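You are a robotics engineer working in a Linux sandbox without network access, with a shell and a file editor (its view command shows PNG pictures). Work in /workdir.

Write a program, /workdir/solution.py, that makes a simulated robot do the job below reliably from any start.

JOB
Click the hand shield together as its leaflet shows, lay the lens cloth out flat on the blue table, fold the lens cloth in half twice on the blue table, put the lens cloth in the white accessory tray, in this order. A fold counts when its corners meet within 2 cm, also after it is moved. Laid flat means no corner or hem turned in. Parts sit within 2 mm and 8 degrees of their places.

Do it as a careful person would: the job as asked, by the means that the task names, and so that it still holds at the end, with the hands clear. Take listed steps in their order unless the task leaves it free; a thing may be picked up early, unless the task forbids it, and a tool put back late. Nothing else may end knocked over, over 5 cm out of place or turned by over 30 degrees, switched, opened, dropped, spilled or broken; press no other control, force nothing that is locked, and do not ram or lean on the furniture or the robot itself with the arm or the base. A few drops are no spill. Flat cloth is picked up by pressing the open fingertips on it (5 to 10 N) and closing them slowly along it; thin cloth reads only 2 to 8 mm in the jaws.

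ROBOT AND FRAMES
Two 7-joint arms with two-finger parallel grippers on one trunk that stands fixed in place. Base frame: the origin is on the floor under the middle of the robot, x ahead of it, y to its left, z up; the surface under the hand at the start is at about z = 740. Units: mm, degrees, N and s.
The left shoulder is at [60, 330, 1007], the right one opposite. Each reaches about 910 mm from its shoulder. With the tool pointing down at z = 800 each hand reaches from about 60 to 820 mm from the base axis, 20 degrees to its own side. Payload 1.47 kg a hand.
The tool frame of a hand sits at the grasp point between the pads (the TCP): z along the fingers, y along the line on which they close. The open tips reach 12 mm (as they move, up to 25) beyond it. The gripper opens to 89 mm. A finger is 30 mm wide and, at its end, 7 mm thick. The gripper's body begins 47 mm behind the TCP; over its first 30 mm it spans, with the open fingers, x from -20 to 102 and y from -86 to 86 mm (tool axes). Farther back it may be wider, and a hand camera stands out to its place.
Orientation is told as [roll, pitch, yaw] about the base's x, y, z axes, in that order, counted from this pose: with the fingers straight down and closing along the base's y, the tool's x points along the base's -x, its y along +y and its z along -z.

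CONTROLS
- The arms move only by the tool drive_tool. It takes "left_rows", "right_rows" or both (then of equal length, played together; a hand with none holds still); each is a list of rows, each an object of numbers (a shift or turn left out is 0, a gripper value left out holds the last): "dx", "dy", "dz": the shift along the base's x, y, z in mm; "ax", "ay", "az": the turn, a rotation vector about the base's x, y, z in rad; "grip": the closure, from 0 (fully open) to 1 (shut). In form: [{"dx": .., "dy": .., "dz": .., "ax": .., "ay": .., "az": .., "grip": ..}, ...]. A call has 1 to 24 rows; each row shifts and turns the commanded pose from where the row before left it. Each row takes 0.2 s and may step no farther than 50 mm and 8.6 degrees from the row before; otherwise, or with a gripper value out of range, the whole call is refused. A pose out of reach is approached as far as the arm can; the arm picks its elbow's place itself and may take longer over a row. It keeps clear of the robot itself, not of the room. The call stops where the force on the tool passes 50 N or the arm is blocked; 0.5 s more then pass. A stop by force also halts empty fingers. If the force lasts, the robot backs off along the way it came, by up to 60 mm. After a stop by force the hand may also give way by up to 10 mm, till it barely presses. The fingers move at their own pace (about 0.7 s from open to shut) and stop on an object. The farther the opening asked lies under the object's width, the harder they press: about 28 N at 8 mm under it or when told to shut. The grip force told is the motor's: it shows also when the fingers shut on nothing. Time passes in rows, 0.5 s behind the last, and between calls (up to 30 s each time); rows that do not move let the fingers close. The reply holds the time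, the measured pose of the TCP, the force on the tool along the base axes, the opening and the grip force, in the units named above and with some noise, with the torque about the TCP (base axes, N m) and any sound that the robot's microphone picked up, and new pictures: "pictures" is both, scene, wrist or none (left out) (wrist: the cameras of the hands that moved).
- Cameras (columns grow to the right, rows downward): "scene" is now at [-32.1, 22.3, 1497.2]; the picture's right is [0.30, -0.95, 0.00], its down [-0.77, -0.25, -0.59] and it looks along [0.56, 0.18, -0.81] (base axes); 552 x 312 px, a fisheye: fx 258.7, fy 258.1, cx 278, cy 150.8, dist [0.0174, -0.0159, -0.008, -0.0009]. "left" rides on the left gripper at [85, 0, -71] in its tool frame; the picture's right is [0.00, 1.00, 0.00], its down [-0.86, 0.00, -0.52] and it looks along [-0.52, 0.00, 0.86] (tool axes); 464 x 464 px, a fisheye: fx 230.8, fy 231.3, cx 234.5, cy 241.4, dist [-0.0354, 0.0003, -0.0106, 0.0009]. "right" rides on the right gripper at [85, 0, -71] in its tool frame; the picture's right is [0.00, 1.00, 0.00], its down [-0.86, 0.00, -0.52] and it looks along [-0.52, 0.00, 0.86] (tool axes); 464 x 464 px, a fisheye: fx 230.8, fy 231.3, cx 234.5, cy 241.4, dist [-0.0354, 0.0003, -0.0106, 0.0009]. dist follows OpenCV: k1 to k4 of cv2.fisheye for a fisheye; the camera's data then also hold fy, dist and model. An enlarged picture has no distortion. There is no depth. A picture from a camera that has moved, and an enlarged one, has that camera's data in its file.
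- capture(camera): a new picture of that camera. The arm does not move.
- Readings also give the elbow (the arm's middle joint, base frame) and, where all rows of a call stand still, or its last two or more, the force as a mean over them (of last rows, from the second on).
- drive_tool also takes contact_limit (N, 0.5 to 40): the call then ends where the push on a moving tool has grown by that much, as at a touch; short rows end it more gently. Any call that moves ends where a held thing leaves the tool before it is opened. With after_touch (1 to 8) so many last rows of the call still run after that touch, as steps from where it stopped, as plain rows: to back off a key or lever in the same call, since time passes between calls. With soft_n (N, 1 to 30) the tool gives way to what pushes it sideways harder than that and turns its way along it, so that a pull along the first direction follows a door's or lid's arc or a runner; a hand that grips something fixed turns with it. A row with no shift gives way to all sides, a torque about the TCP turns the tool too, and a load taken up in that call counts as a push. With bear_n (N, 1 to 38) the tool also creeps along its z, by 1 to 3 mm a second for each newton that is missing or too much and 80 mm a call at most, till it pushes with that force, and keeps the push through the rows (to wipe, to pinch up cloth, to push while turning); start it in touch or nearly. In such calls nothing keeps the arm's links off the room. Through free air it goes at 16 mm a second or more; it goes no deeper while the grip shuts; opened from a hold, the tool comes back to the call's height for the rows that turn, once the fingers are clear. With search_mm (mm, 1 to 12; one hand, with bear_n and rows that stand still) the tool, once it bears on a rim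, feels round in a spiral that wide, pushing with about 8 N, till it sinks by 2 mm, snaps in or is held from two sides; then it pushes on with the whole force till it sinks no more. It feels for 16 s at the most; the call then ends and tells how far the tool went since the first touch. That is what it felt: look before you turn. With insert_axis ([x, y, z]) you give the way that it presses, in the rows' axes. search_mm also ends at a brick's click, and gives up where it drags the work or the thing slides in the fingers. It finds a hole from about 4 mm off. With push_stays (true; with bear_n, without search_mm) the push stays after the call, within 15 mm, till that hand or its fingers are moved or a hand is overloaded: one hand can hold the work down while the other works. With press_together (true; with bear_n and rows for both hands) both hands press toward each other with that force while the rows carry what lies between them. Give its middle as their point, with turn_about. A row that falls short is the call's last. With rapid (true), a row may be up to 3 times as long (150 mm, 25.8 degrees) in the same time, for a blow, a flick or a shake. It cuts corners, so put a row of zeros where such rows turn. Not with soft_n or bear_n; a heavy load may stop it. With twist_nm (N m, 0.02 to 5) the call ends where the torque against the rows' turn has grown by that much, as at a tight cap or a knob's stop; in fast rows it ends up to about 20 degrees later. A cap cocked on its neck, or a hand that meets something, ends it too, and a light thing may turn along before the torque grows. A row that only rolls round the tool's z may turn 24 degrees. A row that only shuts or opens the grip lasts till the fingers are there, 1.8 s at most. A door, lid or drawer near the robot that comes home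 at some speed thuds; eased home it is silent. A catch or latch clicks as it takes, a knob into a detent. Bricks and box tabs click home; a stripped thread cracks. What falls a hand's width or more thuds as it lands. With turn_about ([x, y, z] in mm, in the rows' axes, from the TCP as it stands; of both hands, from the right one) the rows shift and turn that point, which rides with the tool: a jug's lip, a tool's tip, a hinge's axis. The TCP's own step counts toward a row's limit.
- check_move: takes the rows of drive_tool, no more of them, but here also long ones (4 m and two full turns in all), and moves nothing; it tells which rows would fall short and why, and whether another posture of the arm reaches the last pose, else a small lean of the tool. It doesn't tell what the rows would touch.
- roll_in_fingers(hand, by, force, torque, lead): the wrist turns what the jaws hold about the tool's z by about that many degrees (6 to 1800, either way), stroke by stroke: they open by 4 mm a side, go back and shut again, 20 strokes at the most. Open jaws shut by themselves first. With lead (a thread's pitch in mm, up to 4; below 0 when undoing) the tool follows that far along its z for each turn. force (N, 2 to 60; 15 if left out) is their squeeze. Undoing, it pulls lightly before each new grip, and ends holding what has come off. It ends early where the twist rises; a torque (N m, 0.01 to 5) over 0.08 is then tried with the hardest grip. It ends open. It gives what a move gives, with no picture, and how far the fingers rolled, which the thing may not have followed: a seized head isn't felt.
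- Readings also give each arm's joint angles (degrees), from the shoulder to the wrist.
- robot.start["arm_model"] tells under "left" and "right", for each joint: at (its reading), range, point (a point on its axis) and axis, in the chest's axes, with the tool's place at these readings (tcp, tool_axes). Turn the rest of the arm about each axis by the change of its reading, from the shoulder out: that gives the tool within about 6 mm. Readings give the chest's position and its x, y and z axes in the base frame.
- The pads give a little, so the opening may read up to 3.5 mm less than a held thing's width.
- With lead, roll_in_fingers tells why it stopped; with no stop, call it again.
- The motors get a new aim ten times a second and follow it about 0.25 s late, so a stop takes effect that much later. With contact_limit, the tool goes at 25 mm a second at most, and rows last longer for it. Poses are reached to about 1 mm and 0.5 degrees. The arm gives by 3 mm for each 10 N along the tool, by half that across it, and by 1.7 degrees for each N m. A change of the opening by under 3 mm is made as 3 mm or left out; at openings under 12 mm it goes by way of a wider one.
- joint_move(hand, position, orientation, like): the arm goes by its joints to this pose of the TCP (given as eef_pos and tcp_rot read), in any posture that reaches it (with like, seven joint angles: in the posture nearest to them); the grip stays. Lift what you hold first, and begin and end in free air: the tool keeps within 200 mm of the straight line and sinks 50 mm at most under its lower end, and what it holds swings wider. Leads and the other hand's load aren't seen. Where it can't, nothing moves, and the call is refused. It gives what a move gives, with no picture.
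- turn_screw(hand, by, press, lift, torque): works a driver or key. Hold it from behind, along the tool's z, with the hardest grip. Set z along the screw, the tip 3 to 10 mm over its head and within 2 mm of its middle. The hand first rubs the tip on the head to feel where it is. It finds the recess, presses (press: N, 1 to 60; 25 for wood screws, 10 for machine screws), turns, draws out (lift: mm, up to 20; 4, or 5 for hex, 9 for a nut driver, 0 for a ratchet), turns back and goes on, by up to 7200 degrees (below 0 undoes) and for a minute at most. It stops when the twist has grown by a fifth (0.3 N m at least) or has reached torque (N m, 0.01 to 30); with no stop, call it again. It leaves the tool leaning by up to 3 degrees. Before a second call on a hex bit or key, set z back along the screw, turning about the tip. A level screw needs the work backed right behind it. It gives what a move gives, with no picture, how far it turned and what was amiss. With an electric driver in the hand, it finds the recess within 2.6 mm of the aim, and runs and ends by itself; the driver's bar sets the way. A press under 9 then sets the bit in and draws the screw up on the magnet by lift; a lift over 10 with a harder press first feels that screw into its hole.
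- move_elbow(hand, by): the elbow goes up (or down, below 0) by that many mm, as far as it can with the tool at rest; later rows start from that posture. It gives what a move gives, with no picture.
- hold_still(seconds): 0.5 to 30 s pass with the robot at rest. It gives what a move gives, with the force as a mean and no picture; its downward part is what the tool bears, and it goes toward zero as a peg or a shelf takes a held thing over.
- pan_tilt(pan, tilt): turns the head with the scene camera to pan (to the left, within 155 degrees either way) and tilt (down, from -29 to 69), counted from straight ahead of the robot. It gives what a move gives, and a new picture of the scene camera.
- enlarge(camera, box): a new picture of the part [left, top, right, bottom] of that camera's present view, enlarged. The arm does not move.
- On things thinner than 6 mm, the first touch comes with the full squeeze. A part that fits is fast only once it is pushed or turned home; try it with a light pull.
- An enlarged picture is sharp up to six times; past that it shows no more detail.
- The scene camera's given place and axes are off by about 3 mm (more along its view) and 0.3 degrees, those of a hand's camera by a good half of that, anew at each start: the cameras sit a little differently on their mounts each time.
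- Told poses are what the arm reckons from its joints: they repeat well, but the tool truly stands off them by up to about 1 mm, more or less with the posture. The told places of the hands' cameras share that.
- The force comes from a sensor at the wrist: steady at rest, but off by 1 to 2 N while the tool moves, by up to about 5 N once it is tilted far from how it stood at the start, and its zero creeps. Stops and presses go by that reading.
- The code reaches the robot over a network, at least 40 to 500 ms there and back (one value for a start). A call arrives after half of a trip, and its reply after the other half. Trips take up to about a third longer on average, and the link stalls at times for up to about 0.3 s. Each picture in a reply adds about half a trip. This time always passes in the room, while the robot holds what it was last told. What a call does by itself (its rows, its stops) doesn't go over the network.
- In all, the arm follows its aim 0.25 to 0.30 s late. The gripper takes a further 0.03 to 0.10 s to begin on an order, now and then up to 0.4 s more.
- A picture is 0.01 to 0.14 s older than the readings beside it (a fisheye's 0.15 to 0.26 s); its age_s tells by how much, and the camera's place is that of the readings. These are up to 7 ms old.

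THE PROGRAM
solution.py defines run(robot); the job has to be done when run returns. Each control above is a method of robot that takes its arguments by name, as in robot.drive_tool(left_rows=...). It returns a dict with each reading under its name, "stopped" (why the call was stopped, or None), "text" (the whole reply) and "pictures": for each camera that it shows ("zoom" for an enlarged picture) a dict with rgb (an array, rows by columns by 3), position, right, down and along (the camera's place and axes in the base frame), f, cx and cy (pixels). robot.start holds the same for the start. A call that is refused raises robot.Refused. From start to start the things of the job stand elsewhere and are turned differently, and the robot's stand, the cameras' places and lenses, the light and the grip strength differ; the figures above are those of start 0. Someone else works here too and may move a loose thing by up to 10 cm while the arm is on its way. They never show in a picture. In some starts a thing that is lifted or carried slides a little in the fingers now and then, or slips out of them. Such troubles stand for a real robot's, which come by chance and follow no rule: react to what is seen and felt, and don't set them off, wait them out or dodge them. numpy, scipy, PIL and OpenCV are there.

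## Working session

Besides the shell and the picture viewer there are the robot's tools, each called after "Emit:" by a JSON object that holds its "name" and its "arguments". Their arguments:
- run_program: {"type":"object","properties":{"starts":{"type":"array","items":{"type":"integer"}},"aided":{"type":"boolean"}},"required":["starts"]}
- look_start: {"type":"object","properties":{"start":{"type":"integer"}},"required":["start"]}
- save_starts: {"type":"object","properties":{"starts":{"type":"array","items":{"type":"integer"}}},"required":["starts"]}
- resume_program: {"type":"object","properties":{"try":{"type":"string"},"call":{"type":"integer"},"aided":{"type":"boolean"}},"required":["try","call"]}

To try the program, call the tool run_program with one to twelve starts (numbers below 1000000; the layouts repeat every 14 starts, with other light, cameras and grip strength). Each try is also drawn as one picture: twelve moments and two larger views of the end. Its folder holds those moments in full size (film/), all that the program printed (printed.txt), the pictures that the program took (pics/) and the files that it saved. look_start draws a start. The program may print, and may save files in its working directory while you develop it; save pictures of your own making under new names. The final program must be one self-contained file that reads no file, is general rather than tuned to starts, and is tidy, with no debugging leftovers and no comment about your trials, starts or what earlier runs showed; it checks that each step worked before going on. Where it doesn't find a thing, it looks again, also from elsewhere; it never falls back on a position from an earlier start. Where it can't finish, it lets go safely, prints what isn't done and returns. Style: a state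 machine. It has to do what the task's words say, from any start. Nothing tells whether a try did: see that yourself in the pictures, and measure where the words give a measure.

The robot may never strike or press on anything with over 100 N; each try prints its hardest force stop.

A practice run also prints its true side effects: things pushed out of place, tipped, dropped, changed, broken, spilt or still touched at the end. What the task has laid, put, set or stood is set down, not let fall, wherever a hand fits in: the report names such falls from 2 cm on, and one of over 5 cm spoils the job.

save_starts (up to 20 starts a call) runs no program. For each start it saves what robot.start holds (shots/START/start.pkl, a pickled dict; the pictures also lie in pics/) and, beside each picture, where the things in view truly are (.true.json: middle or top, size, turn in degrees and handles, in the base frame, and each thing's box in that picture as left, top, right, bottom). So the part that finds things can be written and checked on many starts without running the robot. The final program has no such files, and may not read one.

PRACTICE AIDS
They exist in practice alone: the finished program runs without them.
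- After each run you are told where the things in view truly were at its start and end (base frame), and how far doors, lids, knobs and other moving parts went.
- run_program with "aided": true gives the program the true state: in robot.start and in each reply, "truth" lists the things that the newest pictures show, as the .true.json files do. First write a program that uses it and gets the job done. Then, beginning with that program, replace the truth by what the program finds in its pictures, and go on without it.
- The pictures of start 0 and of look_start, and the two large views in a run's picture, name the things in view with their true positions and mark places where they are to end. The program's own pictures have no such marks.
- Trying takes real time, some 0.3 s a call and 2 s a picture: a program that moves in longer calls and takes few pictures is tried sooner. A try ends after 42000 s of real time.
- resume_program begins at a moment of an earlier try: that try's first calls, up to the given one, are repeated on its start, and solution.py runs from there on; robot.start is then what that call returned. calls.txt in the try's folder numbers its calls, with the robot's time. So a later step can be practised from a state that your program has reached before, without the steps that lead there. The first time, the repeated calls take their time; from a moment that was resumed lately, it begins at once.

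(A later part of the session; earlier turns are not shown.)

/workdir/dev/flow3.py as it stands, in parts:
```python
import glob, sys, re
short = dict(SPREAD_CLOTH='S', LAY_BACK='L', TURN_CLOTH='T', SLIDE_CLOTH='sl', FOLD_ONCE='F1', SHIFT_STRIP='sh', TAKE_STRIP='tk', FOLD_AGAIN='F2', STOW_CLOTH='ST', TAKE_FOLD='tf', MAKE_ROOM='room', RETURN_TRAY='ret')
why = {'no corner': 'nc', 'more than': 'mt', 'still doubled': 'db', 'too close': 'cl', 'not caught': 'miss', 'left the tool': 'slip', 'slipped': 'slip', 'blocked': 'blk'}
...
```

```bash
cd /workdir; sed -i "s/('packet','stowed','laid')/('packet','packet0','pinched','stowed','laid')/; s/('taken','laid')/('taken','laid','pinched')/" dev/v70.py; python3 dev/v70.py 069 flat,strip,packet0,packet,pinched,stowed 2>&1 | cut -c1-190
```

```text
184 t 437 p044 flat    [[16,35,7],[11,323,2],[311,39,1],[304,328,3]] pairs 295 293 297x291/  0 mis [5, 2, 4]  {}
184 t 477 p045 strip   [[-5,173,9],[287,213,3],[-4,173,2],[288,206,1]] pairs  7  7 298x147/  7 mis [3, 1, 7]  {ok: True}
184 t 553 p052 packet0 [[18,187,9],[26,196,1],[19,187,3],[26,190,2]] all 14/12   {fills: True, scatter: 12.0, curl: 0.0}
184 t 561 p053 packet  [[18,188,7],[26,196,1],[18,187,2],[26,190,2]] all 13/12 148x151/ -4 mis [6, 2, 5]  {ok: True, fills: True, scatter: 11.6, curl: 0.0}
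184 t 576 p053 pinched [[19,188,8],[26,196,1],[18,187,2],[26,190,2]] all 13/12  [18.0, 10.9] {}
184 t 594 p055 stowed  [[61,451,13],[60,438,5],[69,434,7],[65,440,6]] all 20/19 149x151/  3 mis [5, 1, 3]  {ok: False, fills: True, scatter: 21.2, curl: 0.0}
184 t 782 p070 flat    [[17,42,1],[15,328,3],[299,47,23],[306,332,5]] pairs 283 291 298x291/ -0 mis [6, 4, 3]  {}
184 t 826 p071 strip   [[-1,171,1],[289,210,3],[1,172,1],[295,203,1]] pairs  2  9 298x147/  6 mis [5, 2, 4]  {ok: True}
184 t 883 p077 packet0 [[22,182,6],[18,184,1],[21,182,5],[19,179,4]] all  7/ 5   {fills: True, scatter: 6.2, curl: 0.0}
184 t 891 p078 packet  [[22,183,5],[18,184,1],[21,182,4],[19,179,4]] all  6/ 5 147x151/ -3 mis [3, 2, 4]  {ok: True, fills: True, scatter: 5.5, curl: 0.0}
184 t 906 p078 pinched [[21,184,5],[17,185,1],[20,183,4],[18,180,4]] all  6/ 5  [18.0, 11.2] {}
184 t 924 p080 stowed  [[60,455,7],[65,436,5],[70,435,10],[70,437,8]] all 23/22 151x150/  3 mis [5, 2, 3]  {ok: False, fills: True, scatter: 21.7, curl: 0.0}
185 t1210 p122 flat    [[24,38,9],[32,327,4],[296,41,10],[323,319,6]] pairs 272 291 290x294/ -1 mis [9, 5, 9]  {}
185 t1250 p123 strip   [[14,171,10],[300,194,7],[13,167,10],[297,210,1]] pairs  4 17 297x147/  6 mis [9, 1, 4]  {ok: True}
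185 t1296 p129 packet0 [[33,183,24],[18,179,1],[36,175,16],[21,185,4]] all 28/18   {fills: True, scatter: 32.0, curl: 8.4}
185 t1303 p130 packet  [[31,186,12],[18,179,1],[26,183,7],[21,185,1]] all 18/15 149x152/ -3 mis [4, 1, 5]  {ok: False, fills: True, scatter: 16.7, curl: 2.0}
185 t1319 p130 pinched [[35,192,10],[13,181,1],[20,185,7],[16,187,1]] all 26/25  [18.0, 2.4] {}
185 t1330 p132 packet  [[35,193,10],[13,181,1],[20,185,7],[16,187,1]] all 27/25 148x154/ -5 mis [6, 2, 3]  {ok: False, fills: True, scatter: 25.3, curl: 0.3}
185 t1347 p132 pinched [[53,208,4],[1,185,1],[8,189,8],[4,191,3]] all 57/57  [18.0, 2.0] {}
185 t1358 p134 packet  [[52,208,5],[1,185,1],[7,189,8],[4,191,3]] all 56/56 152x159/ -8 mis [14, 11, 10]  {ok: False, fills: False, scatter: 7.0, curl: 0.0}
186 t 668 p070 flat    [[18,28,1],[5,316,5],[312,39,8],[299,331,4]] pairs 294 294 299x292/  3 mis [4, 4, 3]  {}
186 t 708 p071 strip   [[0,174,1],[292,213,7],[-5,172,1],[289,209,1]] pairs  5  8 299x148/  7 mis [5, 2, 4]  {ok: True}
186 t 764 p077 packet0 [[20,186,5],[22,187,5],[19,183,5],[19,177,3]] all 11/10   {fills: True, scatter: 0.0, curl: 0.0}
186 t 772 p078 packet  [[20,187,3],[22,187,2],[19,183,3],[19,177,2]] all 10/10 150x153/ -2 mis [4, 1, 6]  {ok: True, fills: True, scatter: 0.0, curl: 0.0}
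186 t 790 p078 pinched [[14,188,2],[18,189,1],[13,184,2],[14,179,1]] all 11/11  [18.1, 3.2] {}
186 t 807 p080 stowed  [[61,437,10],[55,443,7],[60,441,7],[62,441,6]] all  9/ 8 150x151/  2 mis [4, 1, 3]  {ok: True, fills: True, scatter: 8.2, curl: 0.0}
186 t1285 p116 flat    [[16,36,3],[14,326,1],[303,45,2],[309,331,1]] pairs 287 295 297x290/ -0 mis [11, 3, 5]  {}
186 t1324 p117 strip   [[-9,162,5],[282,209,1],[11,187,10],[301,203,5]] pairs 32 20 303x148/  4 mis [13, 5, 12]  {ok: True}
187 t1079 p101 flat    [[20,36,6],[16,323,1],[307,32,5],[304,318,3]] pairs 287 288 296x288/  0 mis [11, 3, 7]  {}
187 t1124 p102 strip   [[10,174,7],[302,197,1],[-10,168,6],[273,212,7]] pairs 21 33 300x149/  9 mis [21, 9, 12]  {ok: False}
187 t1373 p125 flat    [[20,41,1],[16,324,5],[310,36,4],[310,329,1]] pairs 290 294 297x291/ -0 mis [7, 3, 6]  {}
187 t1415 p126 strip   [[-6,160,2],[279,214,10],[-5,169,1],[287,211,5]] pairs  9 10 295x144/ 11 mis [12, 9, 14]  {ok: True}
187 t1473 p132 packet0 [[22,166,6],[28,177,1],[24,171,4],[18,167,1]] all 14/14   {fills: True, scatter: 13.7, curl: 0.0}
187 t1482 p133 packet  [[21,165,4],[28,177,1],[22,171,3],[17,167,1]] all 15/15 150x154/  0 mis [7, 2, 5]  {ok: True, fills: True, scatter: 14.7, curl: 0.0}
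187 t1500 p133 pinched [[26,166,5],[25,176,1],[18,169,2],[14,166,1]] all 15/15  [17.9, 2.7] {}
187 t1518 p135 stowed  [[54,460,10],[56,445,5],[63,438,10],[64,437,9]] all 25/25 151x151/  1 mis [8, 4, 5]  {ok: False, fills: True, scatter: 26.6, curl: 0.0}
189 t 502 p050 flat    [[16,39,1],[12,326,1],[311,37,1],[305,329,4]] pairs 295 293 297x290/  0 mis [7, 3, 3]  {}
189 t 541 p051 strip   [[2,175,2],[294,211,1],[-4,173,2],[291,207,1]] pairs  6  5 297x147/  7 mis [4, 2, 5]  {ok: True}
189 t 598 p057 packet0 [[16,180,4],[19,184,3],[13,179,3],[15,175,2]] all 10/10   {fills: True, scatter: 0.0, curl: 0.0}
189 t 606 p058 packet  [[16,181,3],[19,184,2],[13,179,3],[15,175,2]] all 10/10 150x153/ -1 mis [4, 2, 5]  {ok: True, fills: True, scatter: 0.0, curl: 0.0}
189 t 620 p058 pinched [[16,178,4],[17,183,3],[11,178,3],[12,175,1]] all 10/ 9  [18.0, 10.8] {}
189 t 636 p060 stowed  [[69,443,9],[66,433,8],[69,428,9],[71,430,8]] all 15/15 148x152/  5 mis [5, 2, 3]  {ok: True, fills: True, scatter: 15.3, curl: 0.0}
189 t 851 p078 flat    [[25,16,3],[-2,301,1],[315,39,1],[288,326,12]] pairs 291 291 296x288/  5 mis [8, 4, 3]  {}
189 t 893 p079 strip   [[1,175,3],[292,212,1],[-5,172,2],[290,204,1]] pairs  7  8 293x148/  6 mis [5, 3, 6]  {ok: True}
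189 t 951 p085 packet0 [[24,178,14],[22,179,4],[23,177,11],[17,167,4]] all 16/13   {fills: True, scatter: 13.2, curl: 0.0}
189 t 959 p086 packet  [[24,179,8],[22,180,3],[22,177,7],[18,167,2]] all 15/14 151x153/  0 mis [3, 1, 5]  {ok: True, fills: True, scatter: 12.3, curl: 0.0}
189 t 978 p086 pinched [[29,181,8],[16,180,3],[15,179,6],[11,168,2]] all 23/22  [18.0, 2.9] {}
189 t 995 p088 stowed  [[41,464,13],[40,449,8],[43,442,10],[51,444,8]] all 23/22 149x153/ -5 mis [8, 3, 3]  {ok: False, fills: True, scatter: 23.9, curl: 0.0}
190 t 426 p041 flat    [[13,38,1],[7,323,10],[308,36,3],[298,330,4]] pairs 295 291 297x291/  1 mis [7, 4, 4]  {}
190 t 468 p042 strip   [[2,173,3],[290,212,9],[-10,172,2],[285,210,1]] pairs 12 10 298x148/  8 mis [6, 3, 7]  {ok: True}
190 t 525 p048 packet0 [[25,183,5],[22,186,1],[19,183,2],[21,179,1]] all  7/ 7   {fills: True, scatter: 7.3, curl: 0.0}
190 t 534 p049 packet  [[25,183,3],[22,186,1],[19,183,2],[21,179,1]] all  7/ 7 150x151/ -0 mis [4, 1, 5]  {ok: True, fills: True, scatter: 6.4, curl: 0.0}
190 t 554 p049 pinched [[21,183,3],[18,186,1],[15,182,2],[17,178,1]] all  8/ 8  [18.0, 10.8] {}
190 t 572 p051 stowed  [[65,450,10],[65,434,5],[69,432,6],[70,433,5]] all 19/18 149x151/  5 mis [5, 2, 3]  {ok: False, fills: True, scatter: 20.8, curl: 0.0}
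190 t1124 p092 flat    [[14,37,1],[14,323,9],[309,31,4],[307,326,3]] pairs 295 293 297x290/ -0 mis [5, 4, 6]  {}
190 t1168 p093 strip   [[3,176,5],[295,204,10],[-7,171,1],[289,208,1]] pairs 12 12 301x146/  9 mis [12, 8, 9]  {ok: True}
190 t1226 p099 packet0 [[24,182,7],[18,180,1],[17,176,2],[14,171,2]] all 16/15   {fills: True, scatter: 14.5, curl: 0.0}
190 t1235 p100 packet  [[24,182,4],[18,180,1],[17,176,2],[14,171,2]] all 15/15 150x154/ -1 mis [4, 1, 6]  {ok: True, fills: True, scatter: 14.3, curl: 0.0}
190 t1258 p100 pinched [[24,180,7],[5,177,1],[4,173,3],[1,167,3]] all 27/26  [18.0, 2.0] {}
190 t1272 p102 packet  [[24,181,7],[5,177,1],[4,173,3],[1,167,3]] all 27/27 147x151/  0 mis [6, 2, 5]  {ok: False, fills: True, scatter: 27.2, curl: 0.0}
190 t1288 p102 pinched [[10,135,4],[-16,161,1],[-17,154,3],[-18,150,3]] all 37/37  [18.0, 2.0] {}
190 t1302 p104 packet  [[5,134,4],[-17,161,1],[-19,154,3],[-20,151,3]] all 35/35 151x148/  9 mis [7, 5, 4]  {ok: True, fills: True, scatter: 9.3, curl: 0.0}
190 t1319 p104 pinched [[1,130,4],[-23,156,-1],[-25,149,2],[-25,145,2]] all 36/35  [18.0, 2.4] {}
190 t1337 p106 stowed  [[95,463,8],[56,442,5],[63,443,8],[65,441,7]] all 44/44 146x156/  2 mis [12, 5, 4]  {ok: True, fills: True, scatter: 7.4, curl: 0.0}
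191 t 695 p072 flat    [[8,35,5],[8,319,4],[301,31,5],[298,319,19]] pairs 293 290 295x289/  0 mis [3, 2, 4]  {}
191 t 735 p073 strip   [[2,178,6],[291,213,4],[-6,170,1],[287,208,1]] pairs 12  7 300x150/  7 mis [8, 2, 5]  {ok: True}
191 t 787 p079 packet0 [[25,171,10],[25,176,5],[17,164,5],[20,166,4]] all 14/14   {fills: True, scatter: 14.4, curl: 0.0}
191 t 795 p080 packet  [[25,171,9],[25,176,4],[17,164,4],[20,166,4]] all 14/14 152x156/  2 mis [7, 2, 4]  {ok: True, fills: True, scatter: 14.3, curl: 0.0}
191 t 814 p080 pinched [[22,171,9],[22,176,4],[15,164,4],[18,166,4]] all 14/14  [18.4, 0.0] {}
191 t 825 p082 packet  [[22,171,9],[22,176,4],[15,164,4],[18,166,4]] all 14/14 151x157/  2 mis [7, 2, 3]  {ok: True, fills: True, scatter: 14.3, curl: 0.0}
191 t 845 p082 pinched [[21,168,9],[10,172,5],[4,159,6],[6,162,5]] all 19/19  [18.4, 2.0] {}
191 t 855 p084 packet  [[20,169,9],[10,172,5],[3,159,5],[6,162,5]] all 20/20 147x155/  4 mis [7, 3, 6]  {ok: False, fills: True, scatter: 20.5, curl: 0.0}
191 t 867 p084 pinched [[6,163,8],[-10,164,5],[-15,151,6],[-13,153,6]] all 24/24  [18.4, 2.0] {}
191 t 883 p086 stowed  [[60,452,12],[60,423,9],[69,419,12],[68,420,11]] all 34/34 147x163/  2 mis [13, 7, 4]  {ok: False, fills: False, scatter: 11.0, curl: 0.0}
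191 t1104 p104 flat    [[20,41,10],[20,328,1],[308,45,12],[310,327,16]] pairs 288 290 296x287/ -0 mis [5, 4, 7]  {}
191 t1144 p105 strip   [[0,178,10],[289,213,2],[-5,166,1],[286,208,1]] pairs 16  6 299x149/  7 mis [8, 2, 5]  {ok: True}
191 t1198 p111 packet0 [[15,176,13],[13,183,4],[13,168,3],[11,173,2]] all 15/15   {fills: True, scatter: 9.5, curl: 0.5}
191 t1206 p112 packet  [[15,175,12],[13,183,3],[12,168,3],[10,173,1]] all 15/15 152x155/  1 mis [7, 2, 4]  {ok: True, fills: True, scatter: 9.6, curl: 0.0}
191 t1225 p112 pinched [[14,176,12],[12,184,3],[11,169,3],[10,174,2]] all 15/15  [18.0, 1.3] {}
191 t1236 p114 packet  [[14,176,12],[13,184,3],[12,169,3],[10,174,2]] all 15/15 150x155/  0 mis [6, 1, 3]  {ok: True, fills: True, scatter: 9.6, curl: 0.4}
191 t1256 p114 pinched [[14,173,14],[4,181,3],[3,166,3],[1,171,2]] all 18/15  [18.0, 2.0] {}
191 t1267 p116 packet  [[14,173,14],[4,181,3],[3,166,3],[1,171,2]] all 18/15 148x153/  2 mis [4, 2, 4]  {ok: False, fills: True, scatter: 18.5, curl: 2.1}
191 t1286 p116 pinched [[5,171,15],[-15,176,3],[-15,161,3],[-17,166,2]] all 26/23  [18.0, 2.0] {}
191 t1302 p118 stowed  [[73,449,17],[68,419,8],[80,418,10],[75,416,9]] all 34/33 147x163/  4 mis [13, 7, 3]  {ok: False, fills: False, scatter: 12.6, curl: 0.0}
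192 t 606 p055 flat    [[8,47,4],[16,334,1],[296,41,14],[311,328,6]] pairs 288 295 297x292/ -2 mis [5, 2, 4]  {}
192 t 645 p056 strip   [[-1,176,4],[290,211,5],[2,171,1],[294,209,1]] pairs  7  6 297x148/  7 mis [10, 2, 4]  {ok: True}
192 t 702 p062 packet0 [[18,180,9],[18,181,1],[17,177,4],[14,176,3]] all  8/ 6   {fills: True, scatter: 7.5, curl: 0.0}
192 t 710 p063 packet  [[17,180,7],[18,181,1],[17,177,3],[13,175,3]] all  8/ 8 149x152/ -1 mis [4, 1, 8]  {ok: True, fills: True, scatter: 7.1, curl: 0.0}
192 t 732 p063 pinched [[21,182,7],[20,182,1],[18,178,3],[15,176,3]] all  9/ 8  [17.9, 3.1] {}
192 t 749 p065 stowed  [[66,450,15],[66,447,5],[70,447,10],[72,445,9]] all 10/ 8 147x148/  4 mis [5, 4, 3]  {ok: True, fills: True, scatter: 1.8, curl: 0.7}
194 t 510 p061 flat    [[25,20,3],[5,306,1],[319,41,1],[298,331,1]] pairs 295 294 296x291/  4 mis [5, 3, 3]  {}
194 t 549 p062 strip   [[-2,174,8],[288,214,1],[-4,174,3],[290,210,1]] pairs  5  4 297x148/  7 mis [4, 3, 6]  {ok: True}
194 t 600 p068 packet0 [[23,183,11],[29,189,3],[24,186,4],[26,185,2]] all 12/ 8   {fills: True, scatter: 10.2, curl: 0.0}
194 t 608 p069 packet  [[23,185,7],[29,190,2],[24,186,3],[26,185,2]] all  9/ 8 149x151/ -2 mis [5, 1, 6]  {ok: True, fills: True, scatter: 7.8, curl: 0.0}
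194 t 628 p069 pinched [[25,184,8],[24,189,1],[19,185,2],[21,184,2]] all  9/ 6  [17.9, 3.6] {}
194 t 645 p071 stowed  [[53,459,11],[57,442,5],[62,436,7],[62,439,5]] all 25/25 149x154/  1 mis [5, 3, 5]  {ok: False, fills: True, scatter: 26.4, curl: 0.0}
194 t 931 p093 flat    [[28,9,5],[29,303,4],[312,29,18],[316,308,5]] pairs 285 287 290x289/  0 mis [9, 5, 7]  {}
194 t 969 p094 strip   [[-15,159,8],[276,215,5],[-3,178,1],[286,216,3]] pairs 24 10 300x147/  8 mis [11, 1, 10]  {ok: True}
194 t1015 p100 packet0 [[15,141,9],[34,168,1],[29,164,9],[15,158,1]] all 34/33   {fills: True, scatter: 33.6, curl: 0.0}
194 t1022 p101 packet  [[14,142,6],[34,168,1],[28,164,7],[15,158,1]] all 33/33 149x152/  5 mis [6, 3, 5]  {ok: False, fills: True, scatter: 33.1, curl: 0.0}
195 t1109 p091 flat    [[16,29,9],[4,315,8],[309,34,4],[283,321,23]] pairs 293 279 299x290/  3 mis [11, 3, 4]  {}
195 t1154 p092 strip   [[1,175,9],[293,214,6],[-8,171,6],[287,210,1]] pairs 10  9 298x149/  7 mis [6, 4, 10]  {ok: True}
195 t1220 p098 packet0 [[13,187,10],[15,188,1],[9,188,5],[15,180,3]] all 10/10   {fills: True, scatter: 5.8, curl: 0.0}
195 t1230 p099 packet  [[12,187,9],[15,188,1],[9,188,4],[15,180,3]] all 10/10 149x151/ -1 mis [3, 2, 5]  {ok: True, fills: True, scatter: 5.5, curl: 0.0}
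195 t1245 p099 pinched [[12,187,8],[10,188,1],[8,186,4],[10,180,3]] all  9/ 8  [17.9, 12.0] {}
195 t1264 p101 stowed  [[61,453,13],[57,440,5],[59,453,9],[64,438,13]] all 16/16 152x154/  1 mis [6, 2, 4]  {ok: False, fills: True, scatter: 18.5, curl: 0.0}
```

```bash
cd /workdir; sed -i "s/STOW_CLOTH='ST'/STOW_CLOTH='ST', TAKE_FOLD='tf'/" dev/flow3.py; python3 dev/flow3.py 069 2>&1 | sed 's/ sl \[/ s[/g' | cut -c1-1300
```

```text
184 room(202) S!mt S [0.83 267x284 20,16,10] L [0.73 226x293 7,4,2] s[0.97 297x291 5,2,4] F1(437) sh sh tk F2 tf ST!x S [0.88 267x293 8,2,6] s[0.88 266x296 4,2,3] L [0.69 211x293 9,2,2] s[0.96 298x291 6,4,3] F1(782) sh tk F2 tf ST!x S!nc S [0.79 265x265 10,3,23] s[0.79 264x265 10,5,24] L [0.62 209x265 8,3,3] s[0.88 298x263 7,2,27] T [0.85 269x286 16,18,21] s[0.91 282x288 9,10,8] S [0.76 263x260 19,8,23] s[0.76 267x257 23,10,25] L [0.62 211x265 6,3,4] sl ret(1394) 

185 room(180) S [0.63 229x236 23,16,41] L [0.61 228x250 44,25,17] s[0.82 293x251 37,27,38] s[0.79 282x252 34,22,34] T [0.71 247x262 30,23,25] s[0.80 274x265 17,13,17] S!mt S!mt S!db [0.50] S!db S!mt S!mt S!mt S!mt S!nc S!nc S [0.66 250x239 21,6,9] s[0.66 252x237 22,5,9] L [0.62 220x251 11,5,16] s[0.81 296x247 12,5,13] T [0.96 291x295 16,3,7] s[0.95 290x294 9,5,9] F1(1210) sh tk F2 tf tf!x ret(1363) 

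186 room(376) S!nc S!nc S [0.82 253x288 8,3,11] s[0.82 252x290 10,5,7] L [0.69 211x293 4,2,2] s[0.97 299x292 4,4,3] F1(668) sh tk F2 tf ST S [0.66 261x221 27,18,50] L [0.56] s[0.75 292x230 15,11,25] T [0.56] S!db S!nc S [0.81 252x289 10,8,7] L [0.63 194x292 8,2,6] s[0.96 297x290 11,3,5] F1(1285) sh!x [0.48] ret(1339) 

187 room(213) S!cl S [0.68 241x250 31,19,49] s[0.69 246x249 27,19,46] L [0.62 213x259 11,8,19] s[0.85 295x256 12,4,8] T [0.79 246x290 10,14,11] s[0.86 262x291 4,3,7] S [0.70 292x212 7,8,13] S!cl S!mt S [0.73 233x283 15,17,15] s[0.72 232x279 13,10,28] L [0.67 206x289 9,2,16] s[0.95 296x288 11,3,7] F1(1079)!x [0.50] S!mt S [0.82 253x293 16,5,6] L [0.67 207x294 11,7,5] s[0.96 297x291 7,3,6] F1(1373) sh tk F2 tf ST!x ret(1520) 

188 room(202) S!cl S [0.57] S!mt S [0.52] S!mt [0.54] S [0.75 251x267 13,8,21] L [0.64 206x278 19,10,15] s[0.92 295x283 21,12,6] T [0.82 254x286 12,7,21] s[0.90 280x290 20,9,12] S!mt S!nc S!mt S!cl ret(1275) 

189 room(219) S!nc S!nc S [0.87 266x293 9,3,3] s[0.87 266x293 9,5,5] L [0.66 202x291 9,4,5] s[0.96 297x290 7,3,3] F1(502) sh tk F2 tf ST S!nc S [0.93 294x287 16,18,10] s[0.92 289x288 8,10,8] L [0.64 195x292 6,2,3] s[0.95 296x288 8,4,3] F1(851) sh tk F2 tf ST!x S!mt S!mt S!db ret(1227) 

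190 room(208) S [0.85 258x293 9,5,8] L [0.69 210x294 7,2,3] s[0.97 297x291 7,4,4] F1(426) sh tk F2 tf ST!x S!nc S!slip S!cl S!mt S [0.71 261x247 33,27,20] s[0.71 262x248 34,27,20] s[0.71 261x247 37,25,25] L [0.67 207x292 8,3,8] s[0.69 214x291 7,3,4] s[0.96 297x290 5,4,6] F1(1124) sh tk F2 tf tf tf ST ret(1337) 

191 room(309) S!slip [0.60] S S [0.82 264x282 18,11,8] s[0.82 264x282 20,12,9] L [0.67 207x289 6,2,6] s[0.95 295x289 3,2,4] F1(695) sh tk F2 tf tf tf ST!x S!nc S [0.86 264x291 12,3,5] s[0.85 264x289 9,4,4] L [0.71 221x290 7,6,6] s[0.95 295x289 5,6,7] s[0.95 296x287 5,4,7] F1(1104) sh tk F2 tf tf tf ST!x ret(1309) 

192 room(335) S!db S [0.85 267x292 24,19,8] s[0.84 267x289 22,19,5] L [0.71 217x292 6,3,4] s[0.97 297x292 5,2,4] F1(606) sh tk F2 tf ST S [0.75 285x233 12,8,21] L [0.56] s[0.78 295x238 14,9,9] T [0.79 241x294 15,11,18] s[0.79 244x288 8,6,12] S!mt S S!slip ret(1249) 

193  

194 room(252) S!miss S [0.73 240x273 12,10,16] s[0.76 239x287 16,7,7] L [0.70 217x289 8,5,5] s[0.96 296x291 5,3,3] F1(510) sh tk F2 tf ST!x S!nc S!miss S [0.86 262x293 7,6,7] s[0.85 260x290 6,5,9] L [0.64 207x275 13,13,15] s[0.92 296x282 21,18,12] T [0.94 290x289 9,5,7] F1(931) sh tk F2!x S!nc S [0.48] S!nc S!nc ret(1223) 

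195 room(224) S!nc S!nc S!mt S!mt S!db S!miss S [0.87 273x291 17,14,14] L [0.66 208x290 19,3,3] s[0.96 297x291 16,4,2] T [0.94 293x285 10,4,8] s[0.94 288x294 15,5,8] S [0.87 266x292 6,3,6] s[0.87 269x288 6,4,7] L [0.71 220x292 11,6,4] s[0.96 299x290 11,3,4] F1(1109) sh tk F2 tf ST!x ret(1273) 
```

```bash
cd /workdir; grep -vE '^t[0-9]' runs/069_start193/log.txt | cut -c1-170 | head -75; python3 dev/pv.py 4 48 0.3 69:190:102 69:190:104 69:190:106 69:185:134 69:191:86 69:191:118 69:184:55 69:192:65
```

```text
== PREPARE t0
calib left [1.6 1.1 0.6] [1.07 1.   1.01]
calib right [-0.2  1.4 -0.3] [1.28 1.21 1.21]
== SURVEY_BOARD t8
  pic 001_survey cover[690,-188,759]y-90t0 green[610,-188,759]y-90t0 cover[530,-188,759]y-90t0 glass[419,-261,755]y-126t9 shield[434,5,771]y0t0 shield[604,8,766]y-90t0
    fit red shell [603.3   9.2 753. ] yaw 0.1 moved [-1.46  0.87  0.  ] [0.  0.  0.1] share 0.98
    fit red shell [611.6   9.3 753. ] yaw -179.9 moved [-6.83 -0.9   0.  ] [0.  0.  0.1] share 0.91
    fit window holder [647.9   8.8 753. ] yaw 90.1 moved [-0.51  1.34  0.  ] [0. 0. 0.] share 0.91
    fit grip socket [549.5   8.8 753. ] yaw 0.1 moved [ 0.25 -0.35  0.  ] [0. 0. 0.] share 0.96
    fit window holder [569.   10.2 753. ] yaw -89.9 moved [-1.    3.48  0.  ] [0. 0. 0.] share 0.02
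    fit grip socket [652.7   3.3 753. ] yaw -179.9 moved [12.87  6.02  0.  ] [0. 0. 0.] share 0.30
  pic 002_measure cover[690,-188,759]y-90t0 green[610,-188,759]y-90t0 cover[530,-188,759]y-90t0 glass[419,-261,755]y-126t9 shield[434,5,771]y0t0 shield[604,8,766]y-90t0 l
    fit window holder [648.9   7.9 752.8] yaw 90.0 moved [-1.44  0.35 -0.2 ] [ 0.   0.  -0.1] share 1.00
== FIND_PART t18
    locate clear cover glass [ 612.6 -191.4  740. ] yaw 89.6 tilt 3.7 share 1.00
    locate clear cover glass [ 529.4 -186.   759.3] yaw 89.2 tilt 0.0 share 0.90
    locate clear cover glass [654.8  17.8 763.6] yaw 87.9 tilt 7.1 share 0.69
    locate clear cover glass [549.5 -17.8 750.8] yaw 90.9 tilt 16.9 share 0.56
  pic 003_find cover[690,-188,759]y-90t0 green[610,-188,759]y-90t0 cover[530,-188,759]y-90t0 glass[419,-261,755]y-126t9 shield[434,5,771]y0t0 shield[604,8,766]y-90t0
    locate clear cover glass [ 529.8 -189.5  759.3] yaw 89.2 tilt 0.0 share 0.59
  pic 004_find cover[690,-188,759]y-90t0 green[610,-188,759]y-90t0 cover[530,-188,759]y-90t0 glass[419,-261,755]y-126t9 shield[434,5,771]y0t0 shield[604,8,766]y-90t0 leaf
    locate clear cover glass [655.1  16.9 748.8] yaw 89.9 tilt 0.3 share 0.72
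!! the clear cover glass is not in sight
== CLEAR_HANDS t25
== SURVEY_BOARD t29
  pic 005_survey cover[690,-188,759]y-90t0 green[610,-188,759]y-90t0 cover[530,-188,759]y-90t0 glass[419,-261,755]y-126t9 shield[434,5,771]y0t0 shield[604,8,766]y-90t0
    fit red shell [603.4   9.2 752.8] yaw -0.0 moved [1.63 0.77 0.  ] [ 0.  0. -0.] share 0.99
    fit red shell [608.2   9.2 752.8] yaw -179.9 moved [-6.46 -0.83  0.  ] [0.  0.  0.1] share 0.90
    fit window holder [645.7   9.2 752.8] yaw 90.0 moved [0.09 3.7  0.  ] [0. 0. 0.] share 0.71
    fit grip socket [549.3   9.2 752.8] yaw -0.0 moved [-0.05 -0.02  0.  ] [0. 0. 0.] share 0.99
    fit window holder [562.2   9.2 752.8] yaw -89.9 moved [0. 0. 0.] [0. 0. 0.] share 0.00
    fit grip socket [653.   13.1 752.8] yaw -179.9 moved [ 9.23 -3.87  0.  ] [0. 0. 0.] share 0.24
  pic 006_measure cover[690,-188,759]y-90t0 green[610,-188,759]y-90t0 cover[530,-188,759]y-90t0 glass[419,-261,755]y-126t9 shield[434,5,771]y0t0 shield[604,8,766]y-90t0 l
    fit window holder [649.4   7.7 752.6] yaw 90.0 moved [-1.41 -0.07 -0.17] [ 0.  0. -0.] share 1.00
== FIND_PART t37
    locate clear cover glass [ 615.6 -196.7  736. ] yaw 89.8 tilt 2.0 share 0.99
    locate clear cover glass [633.8   8.2 784.6] yaw 90.0 tilt 23.8 share 0.75
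    locate clear cover glass [ 529.1 -192.4  744.6] yaw 90.2 tilt 3.9 share 0.95
    locate clear cover glass [651.1  37.1 735.7] yaw 93.0 tilt 14.4 share 0.53
  pic 007_find cover[690,-188,759]y-90t0 green[610,-188,759]y-90t0 cover[530,-188,759]y-90t0 glass[419,-261,755]y-126t9 shield[434,5,771]y0t0 shield[604,8,766]y-90t0
    locate clear cover glass [ 528.5 -187.5  756. ] yaw 90.6 tilt 7.4 share 0.58
  pic 008_find cover[690,-188,759]y-90t0 green[610,-188,759]y-90t0 cover[530,-188,759]y-90t0 glass[419,-261,755]y-126t9 shield[434,5,771]y0t0 shield[604,8,766]y-90t0 leaf
    locate clear cover glass [642.8  17.7 750.4] yaw 90.0 tilt 0.2 share 0.67
!! the clear cover glass is not in sight
== CLEAR_HANDS t44
== SURVEY_BOARD t48
  pic 009_survey cover[690,-188,759]y-90t0 green[610,-188,759]y-90t0 cover[530,-188,759]y-90t0 glass[419,-261,755]y-126t9 shield[434,5,771]y0t0 shield[604,8,766]y-90t0
    fit red shell [603.1   8.9 752.6] yaw -0.1 moved [-0.6   1.56  0.  ] [ 0.   0.  -0.1] share 0.98
    fit red shell [609.3   8.9 752.6] yaw 179.9 moved [-5.53 -1.54  0.  ] [ 0.   0.  -0.1] share 0.91
    fit window holder [648.5   7.3 752.6] yaw 89.9 moved [-1.58  0.66  0.  ] [0. 0. 0.] share 0.69
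    fit grip socket [549.1   9.7 752.6] yaw -0.1 moved [0.02 0.65 0.  ] [0. 0. 0.] share 0.95
    fit window holder [555.1  16.1 752.6] yaw -90.1 moved [-7.11 -8.21  0.  ] [0. 0. 0.] share 0.07
    fit grip socket [652.9   2.7 752.6] yaw 179.9 moved [10.4   6.17  0.  ] [0. 0. 0.] share 0.26
  pic 010_measure cover[690,-188,759]y-90t0 green[610,-188,759]y-90t0 cover[530,-188,759]y-90t0 glass[419,-261,755]y-126t9 shield[434,5,771]y0t0 shield[604,8,766]y-90t0 l
    fit window holder [649.4   7.8 752.7] yaw 89.9 moved [-1.09 -0.26  0.03] [0. 0. 0.] share 1.00
== FIND_PART t55
    locate clear cover glass [ 611.6 -186.8  746.9] yaw 90.0 tilt 6.5 share 0.99
    locate clear cover glass [ 528.  -186.2  757.5] yaw 90.4 tilt 19.9 share 0.91
    locate clear cover glass [640.7   6.6 767.1] yaw 94.0 tilt 24.6 share 0.81
    locate clear cover glass [ 697.1 -186.9  741.7] yaw 89.4 tilt 8.5 share 0.99
  pic 011_find cover[690,-188,759]y-90t0 green[610,-188,759]y-90t0 cover[530,-188,759]y-90t0 glass[419,-261,755]y-126t9 shield[434,5,771]y0t0 shield[604,8,766]y-90t0
    locate clear cover glass [ 689.8 -187.8  756.5] yaw 89.0 tilt 6.4 share 0.72
== PICK_PART t59
== LINE_UP t67
  pic 012_size_up cover[550,7,804]y-90t7 green[610,-188,759]y-90t0 cover[530,-188,759]y-90t0 glass[419,-261,755]y-126t9 shield[434,5,771]y0t0 shield[604,8,766]y-90t0 leaf
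    fit clear cover glass [550.3   7.3 804.1] yaw 89.7 moved [-0.86  0.35  3.88] [ 0.  -5.9 -0. ] share 0.66
!! the part has slid in the fingers
== CLEAR_HANDS t70
== SURVEY_BOARD t80
  pic 013_survey cover[691,-188,759]y-91t0 green[610,-188,759]y-90t0 cover[530,-188,759]y-90t0 glass[419,-261,755]y-126t9 shield[434,5,771]y0t0 shield[604,8,766]y-90t0
    fit red shell [604.3   9.3 752.7] yaw -180.0 moved [-4.58  0.06  0.  ] [0. 0. 0.] share 0.88
    fit red shell [600.8   9.3 752.7] yaw 0.0 moved [ 1.02 -0.05  0.  ] [0. 0. 0.] share 0.85
    fit window holder [555.8   9.3 752.7] yaw -90.0 moved [ 0.02 -2.52  0.  ] [0. 0. 0.] share 0.01
    fit grip socket [651.9   9.3 752.7] yaw -180.0 moved [6.45 0.05 0.  ] [0. 0. 0.] share 0.26
    fit window holder [647.    8.4 752.7] yaw 90.0 moved [-0.99 -0.22  0.  ] [0. 0. 0.] share 0.70
```

View /workdir/pics/m.png

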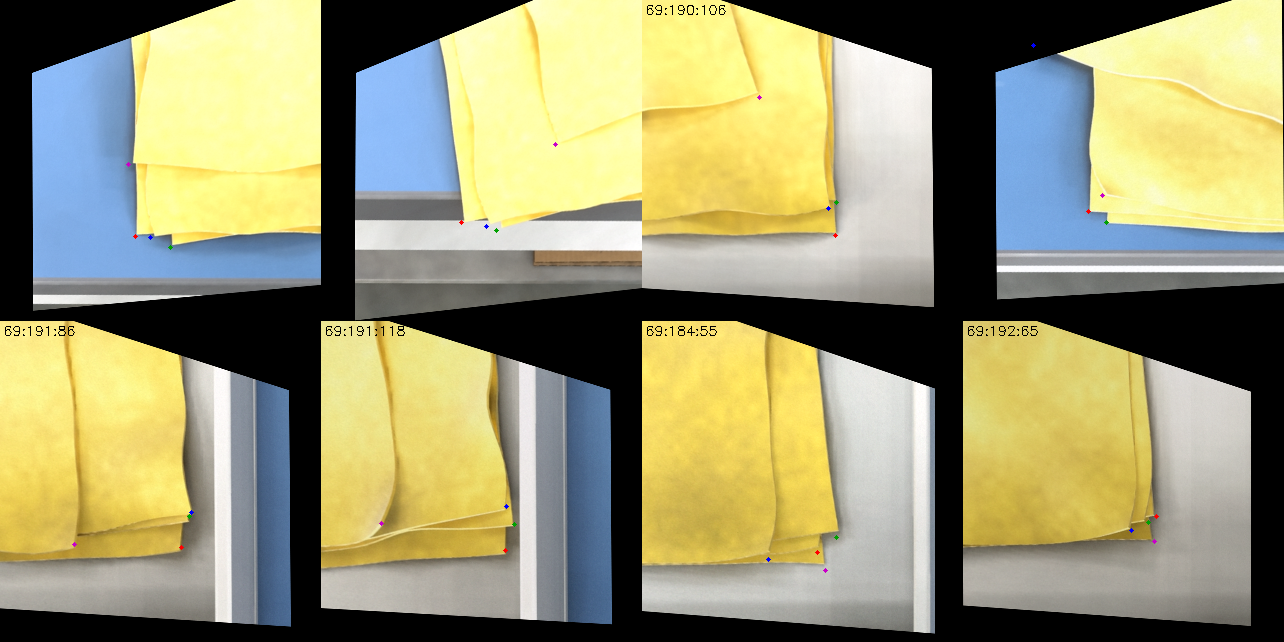

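```bash
cd /workdir; cat dev/vis.py
```

```text
# ---------------------------------------------------------------- finding rigid things

def shades(rgb):
    return np.moveaxis(cv2.GaussianBlur(rgb.astype(np.float32), (0, 0), 0.6), 2, 0)


def cyan(rgb):
    r, g, b = shades(rgb)
    return (g + b) / 2 - r


def green(rgb):
    r, g, b = shades(rgb)
    return np.minimum(g - r, 1.5 * (g - b))


def amber(rgb):
    """Yellow, also where it is overexposed to white."""
    r, g, b = shades(rgb)
    return np.maximum(np.minimum(r, g) - b, 2.5 * (np.minimum(r, g) - 195))


def not_red(rgb):
    r, g, _ = shades(rgb)
    return np.minimum(g - r, 0)


def dull(rgb):
    r, g, _ = shades(rgb)
    return g - 1.5 * r


def black(rgb):
    return -shades(rgb).max(0)


def red(rgb):
    r, g, b = shades(rgb)
    return r > 1.4 * np.maximum(g, b) + 5


def colours(pic, points):
    """Red, green and blue where the picture shows these points."""
    pixels = project(pic, points)
    return [ndimage.map_coordinates(shade, pixels.T[::-1], order=1) for shade in shades(pic["rgb"])]


def biggest(mask):
    labels, count = ndimage.label(mask)
    return labels == 1 + np.bincount(labels.ravel())[1:].argmax() if count else mask


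def hull(mask):
    """The mask with its dents and holes filled."""
    points = cv2.findNonZero(mask.astype(np.uint8))
    return mask if points is None else cv2.fillConvexPoly(mask.astype(np.uint8), cv2.convexHull(points), 1) > 0


def oblong(plan, mask):
    """The corners of the smallest oblong round a mask of the plan."""
    return plan.place(cv2.boxPoints(cv2.minAreaRect(cv2.findNonZero(mask.astype(np.uint8)))))


def block(x, y, z, bevel=0.0):
    """The corners of a box with these spans, its edges cut back by bevel."""
    corners = np.array([[a, b, c] for a in x for b in y for c in z], float)
    inward = np.sign(corners.mean(0) - corners) * bevel
    return np.concatenate([corners + inward * (1 - keep) for keep in np.eye(3)]) if bevel else corners


def slab(long, wide, low, high):
    return block((-long / 2, long / 2), (-wide / 2, wide / 2), (low, high))


def edge(a, b, outward, spacing=1.5):
    """Samples along a straight edge, as rows of point, direction and outward vector."""
    a, b = np.array(a, float), np.array(b, float)
    count = max(1, int(length(b - a) / spacing))
    return np.array([[a + (k + 0.5) / count * (b - a), unit(b - a), outward] for k in range(count)], float)


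def edge_marks(pic, image, edges, pose, reach):
    """Where the image falls most steeply across each edge sample: pixels, normals and the fall."""
    here = project(pic, pose(edges[:, 0]))
    along, outward = (project(pic, pose(edges[:, 0] + 0.1 * edges[:, k])) - here for k in (1, 2))
    normal = along[:, ::-1] * [-1, 1] / np.maximum(np.linalg.norm(along, axis=1), 1e-9)[:, None]
    normal *= np.sign((normal * outward).sum(1))[:, None]
    steps = np.arange(-reach - 2, reach + 2.01, 0.25)
    spots = here[:, None] + steps[:, None] * normal[:, None]
    profile = ndimage.map_coordinates(image, [spots[..., 1], spots[..., 0]], order=1, mode="nearest")
    fall = -4 * ndimage.gaussian_filter1d(profile, 2.5, order=1, mode="nearest")[:, 8:-8]
    return here + steps[8:-8][fall.argmax(1), None] * normal, normal, fall.max(1)


def align(views, edges_of, pose, free, reaches, least=3.0):
    """Move a model's edges onto those in the (picture, image) views: the pose, and the share that fits."""
    def moved(values):
        by = np.zeros(6)
        by[list(free)] = values
        return pose.nudged(by)

    def misses(values):
        trial = moved(values)
        return strong * np.concatenate([((project(pic, trial(edges[:, 0])) - pixels) * normal).sum(1)
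                                        for pic, edges, pixels, normal, _ in marks])

    for reach in reaches:
        marks = []
        for pic, image in views:
            edges = edges_of(pic, pose)
            marks.append((pic, edges, *edge_marks(pic, image, edges, pose, reach)))
        strong = np.concatenate([mark[4] > least for mark in marks])
        found = optimize.least_squares(lambda values: np.r_[misses(values), 0.02 * values], np.zeros(len(free)),
                                       loss="cauchy", f_scale=reach / 5, max_nfev=20)
        pose = moved(found.x)
    return pose, float(np.mean(strong & (np.abs(found.fun[:len(strong)]) < reaches[-1] / 2)))


class Model:
    """A rigid thing made of convex blocks, with the shade that sets it off. A glowing rim makes it look so many mm nearer."""

    def __init__(self, name, shade, blocks, gap=0.0, glow=0.0):
        self.name, self.shade, self.blocks, self.gap, self.glow = name, shade, blocks, gap, glow
        self.size = np.concatenate(blocks).max(0) * [2, 2, 1]

    def edges(self, pic, pose):
        """Samples of the outline that this camera sees."""
        eye = pose.inverse()(pic["position"])
        view = frame(-eye, np.cross(eye, [0.3, 1, 0.1]))
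        def flatten(points):
            local = (points - eye) @ view
            return (100 * local[..., :2] / local[..., 2:]).astype(np.float32)
        outlines = [corners[cv2.convexHull(flatten(corners), returnPoints=False).ravel()] for corners in self.blocks]
        samples = []
        for outline in outlines:
            others = [flatten(other) for other in outlines if other is not outline]
            for a, b in zip(outline, np.roll(outline, 1, 0)):
                outward = unit(np.cross(a - eye, b - eye))
                samples += [s for s in edge(a, b, outward * np.sign(outward @ (a - outline.mean(0))))
                            if abs(s[0, 0]) >= self.gap / 2
                            and all(cv2.pointPolygonTest(other, flatten(s[0]).tolist(), True) < -0.3 for other in others)]
        return np.array(samples)

    def fit(self, pic, pose, free=(0, 1, 5), reaches=(8, 4, 2, 1.5), front=np.inf):
        """The pose and the share of the outline that fits; with front, of so many mm at the +x end alone."""
        def edges_of(view, trial):
            edges = self.edges(view, trial)
            return edges[edges[:, 0, 0] > self.size[0] / 2 - front]
        scale = pic["f"] / length(pic["position"] - pose.origin)
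        return align([(pic, self.shade(pic["rgb"]))], edges_of, pose, free, [max(2, r * scale) for r in reaches])

    def stances(self, guess):
        """The ways in which it may rest at a guessed place, each with the freedoms that this leaves."""
        yield guess, (0, 1, 5)

    def locate(self, pic, *guesses):
        """The best fit near the guesses. A tilted, raised or sunken pose is taken only where it fits clearly better."""
        fits = []
        resting = [(*self.fit(pic, stance, free, (11, 7, 3, 1.5)), free) for guess in guesses for stance, free in self.stances(guess)]
        for pose, share, free in sorted(resting, key=lambda fit: -fit[1])[:2]:
            best = share
            for nearer in (0, 16, -14):
                if best > 0.85:
                    break
                start = Pose(pose.origin + nearer * unit(pic["position"] - pose.origin), pose.axes)
                loose, loose_share = self.fit(pic, self.fit(pic, start, free, (9, 4))[0], range(6), (4, 3, 2, 1.5))
                if loose_share > best + 0.08:
                    best, found = loose_share, Pose(loose.origin - self.glow * unit(pic["position"] - loose.origin), loose.axes)
            if best > share and ((pose.inverse() @ found).tilt > 5 or abs(found.origin[2] - pose.origin[2]) > (3 if best > 0.9 else 6)):
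                pose = found
            fits.append((best - 0.08 * (best > share), pose, best))
        return max(fits, key=lambda fit: fit[0])[1:]

    def guesses(self, plan, allowed, count=3):
        """The level poses at which the plan shows this thing's oblong best."""
        image = self.shade(plan.rgb)
        middle = (np.array(image.shape[::-1]) - 1) / 2
        best, best_yaw = np.zeros(image.shape), np.zeros(image.shape)
        for yaw in range(0, 180, 6):
            spin = cv2.getRotationMatrix2D(tuple(middle), -yaw, 1)
            turned = cv2.warpAffine(image, spin, image.shape[::-1], borderMode=cv2.BORDER_REPLICATE)
            sides = []
            for axis in (0, 1):
                half, span = round(self.size[axis] / 2 / plan.step), round(0.9 * self.size[1 - axis] / plan.step)
                slope = np.clip(ndimage.gaussian_filter1d(turned, 0.8, axis, order=1), -15, 15)
                sides += [np.roll(ndimage.uniform_filter1d(ndimage.maximum_filter1d(s * slope, 4, axis), span, 1 - axis), s * half, axis)
                          for s in (-1, 1)]
            score = cv2.warpAffine(np.mean(sides, 0) + np.min(sides, 0), spin, image.shape[::-1], flags=cv2.WARP_INVERSE_MAP)
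            best_yaw[score > best] = yaw
            best = np.maximum(best, score)
        best = ndimage.gaussian_filter(best, 1.0) * (allowed & plan.seen)
        poses = []
        for _ in range(count):
            cell = np.unravel_index(best.argmax(), best.shape)
            if best[cell] < 4:
                break
            poses.append(level([plan.x[cell], plan.y[cell]], plan.z - self.size[2], best_yaw[cell]))
            best[np.hypot(plan.x - plan.x[cell], plan.y - plan.y[cell]) < 35] = 0
        return poses


class GripModel(Model):
    """The grip has a foot at one end, and may have fallen on its side."""

    def stances(self, guess):
        for yaw in (guess.yaw, guess.yaw + 180):
            upright = level(guess.origin, guess.origin[2], yaw)
            yield upright, (0, 1, 5)
            for roll in (90, -90):
                for middle in (12, 30):
                    yield upright.nudged([0, 0, 14, roll, 0, 0]).nudged([0, 0, -middle, 0, 0, 0]), (0, 2, 4)


def calibrate(arm):
    """Find the hand camera's colour cast and dimness from the grey gripper, and its true place from the open fingers."""
    half = arm.opening / 2
    edges = np.concatenate([e for s in (-1, 1) for e in (
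        edge([15, s * (half + 7.29), -2], [15, s * (half + 7.29), 9], [0, s, 0], 0.6),
        edge([14, s * (half + 3.5), 12.55], [14, s * (half + 6), 12.55], UP, 0.2),
        edge([-11, s * half, 11.98], [11, s * half, 11.98], UP, 1),
        edge([-15.06, s * half, -12], [-15.06, s * half, 7], [-1, 0, 0], 1))])
    arm.lens, views = arm.rig.capture(arm.name), []
    body = arm.lens["rgb"][395:440, 150:320].reshape(-1, 3)
    grey = body[body.max(1) <= max(249, np.percentile(body.max(1), 5))].mean(0) + 1
    arm.gains = np.minimum(max(grey.max(), 195) / grey, 6)
    for box in ([95, 270, 175, 350], [294, 270, 374, 350]):
        pic = mounted(arm.rig.enlarge(arm.name, box), Pose(np.zeros(3)))
        views.append((pic, -60 * np.log(shades(pic["rgb"] * arm.gains).max(0) + 20)))
    guesses = [(np.zeros(3), 40)] + [(corner, 14) for corner in block((-1, 2), (-1.2, 1.2), (-3.5, 0.5))]
    fingers, share = max((align(views, lambda pic, pose: edges, Pose(guess), (0, 1, 2), (reach, 8, 4, 2), 1.5) for guess, reach in guesses),
                         key=lambda fit: fit[1])
    if share > 0.28 and length(fingers.origin) < 9:
        arm.eye = CAMERA_IN_TOOL - fingers.origin + [0.35, 0.1, -2.2]


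CLEAR = Model("clear cover glass", cyan, [slab(108.4, 51.4, 0, 3)], glow=2)
FILTER = Model("dark green filter glass", green, [slab(108, 51, 2.5, 3)])
RETAINER = Model("yellow retainer", amber, [slab(108.3, 51.3, 0, 12)])
GRIP = GripModel("black grip", black, [block((-55, 55), (-14, 14), (20, 42), 4.5), block((15, 55), (-14.2, 14.2), (0, 20)),
                                       block((-32, -20), (-6, 6), (0, 20))])
HOLDER = Model("window holder", not_red, [slab(115.2, 58.2, 18.2, 18.5)], gap=40)
SHELL = Model("red shell", lambda rgb: -not_red(rgb), [slab(259, 204, 28.5, 29)])
SOCKET = Model("grip socket", dull, [slab(47.2, 35.2, 0, 9.5)])
```

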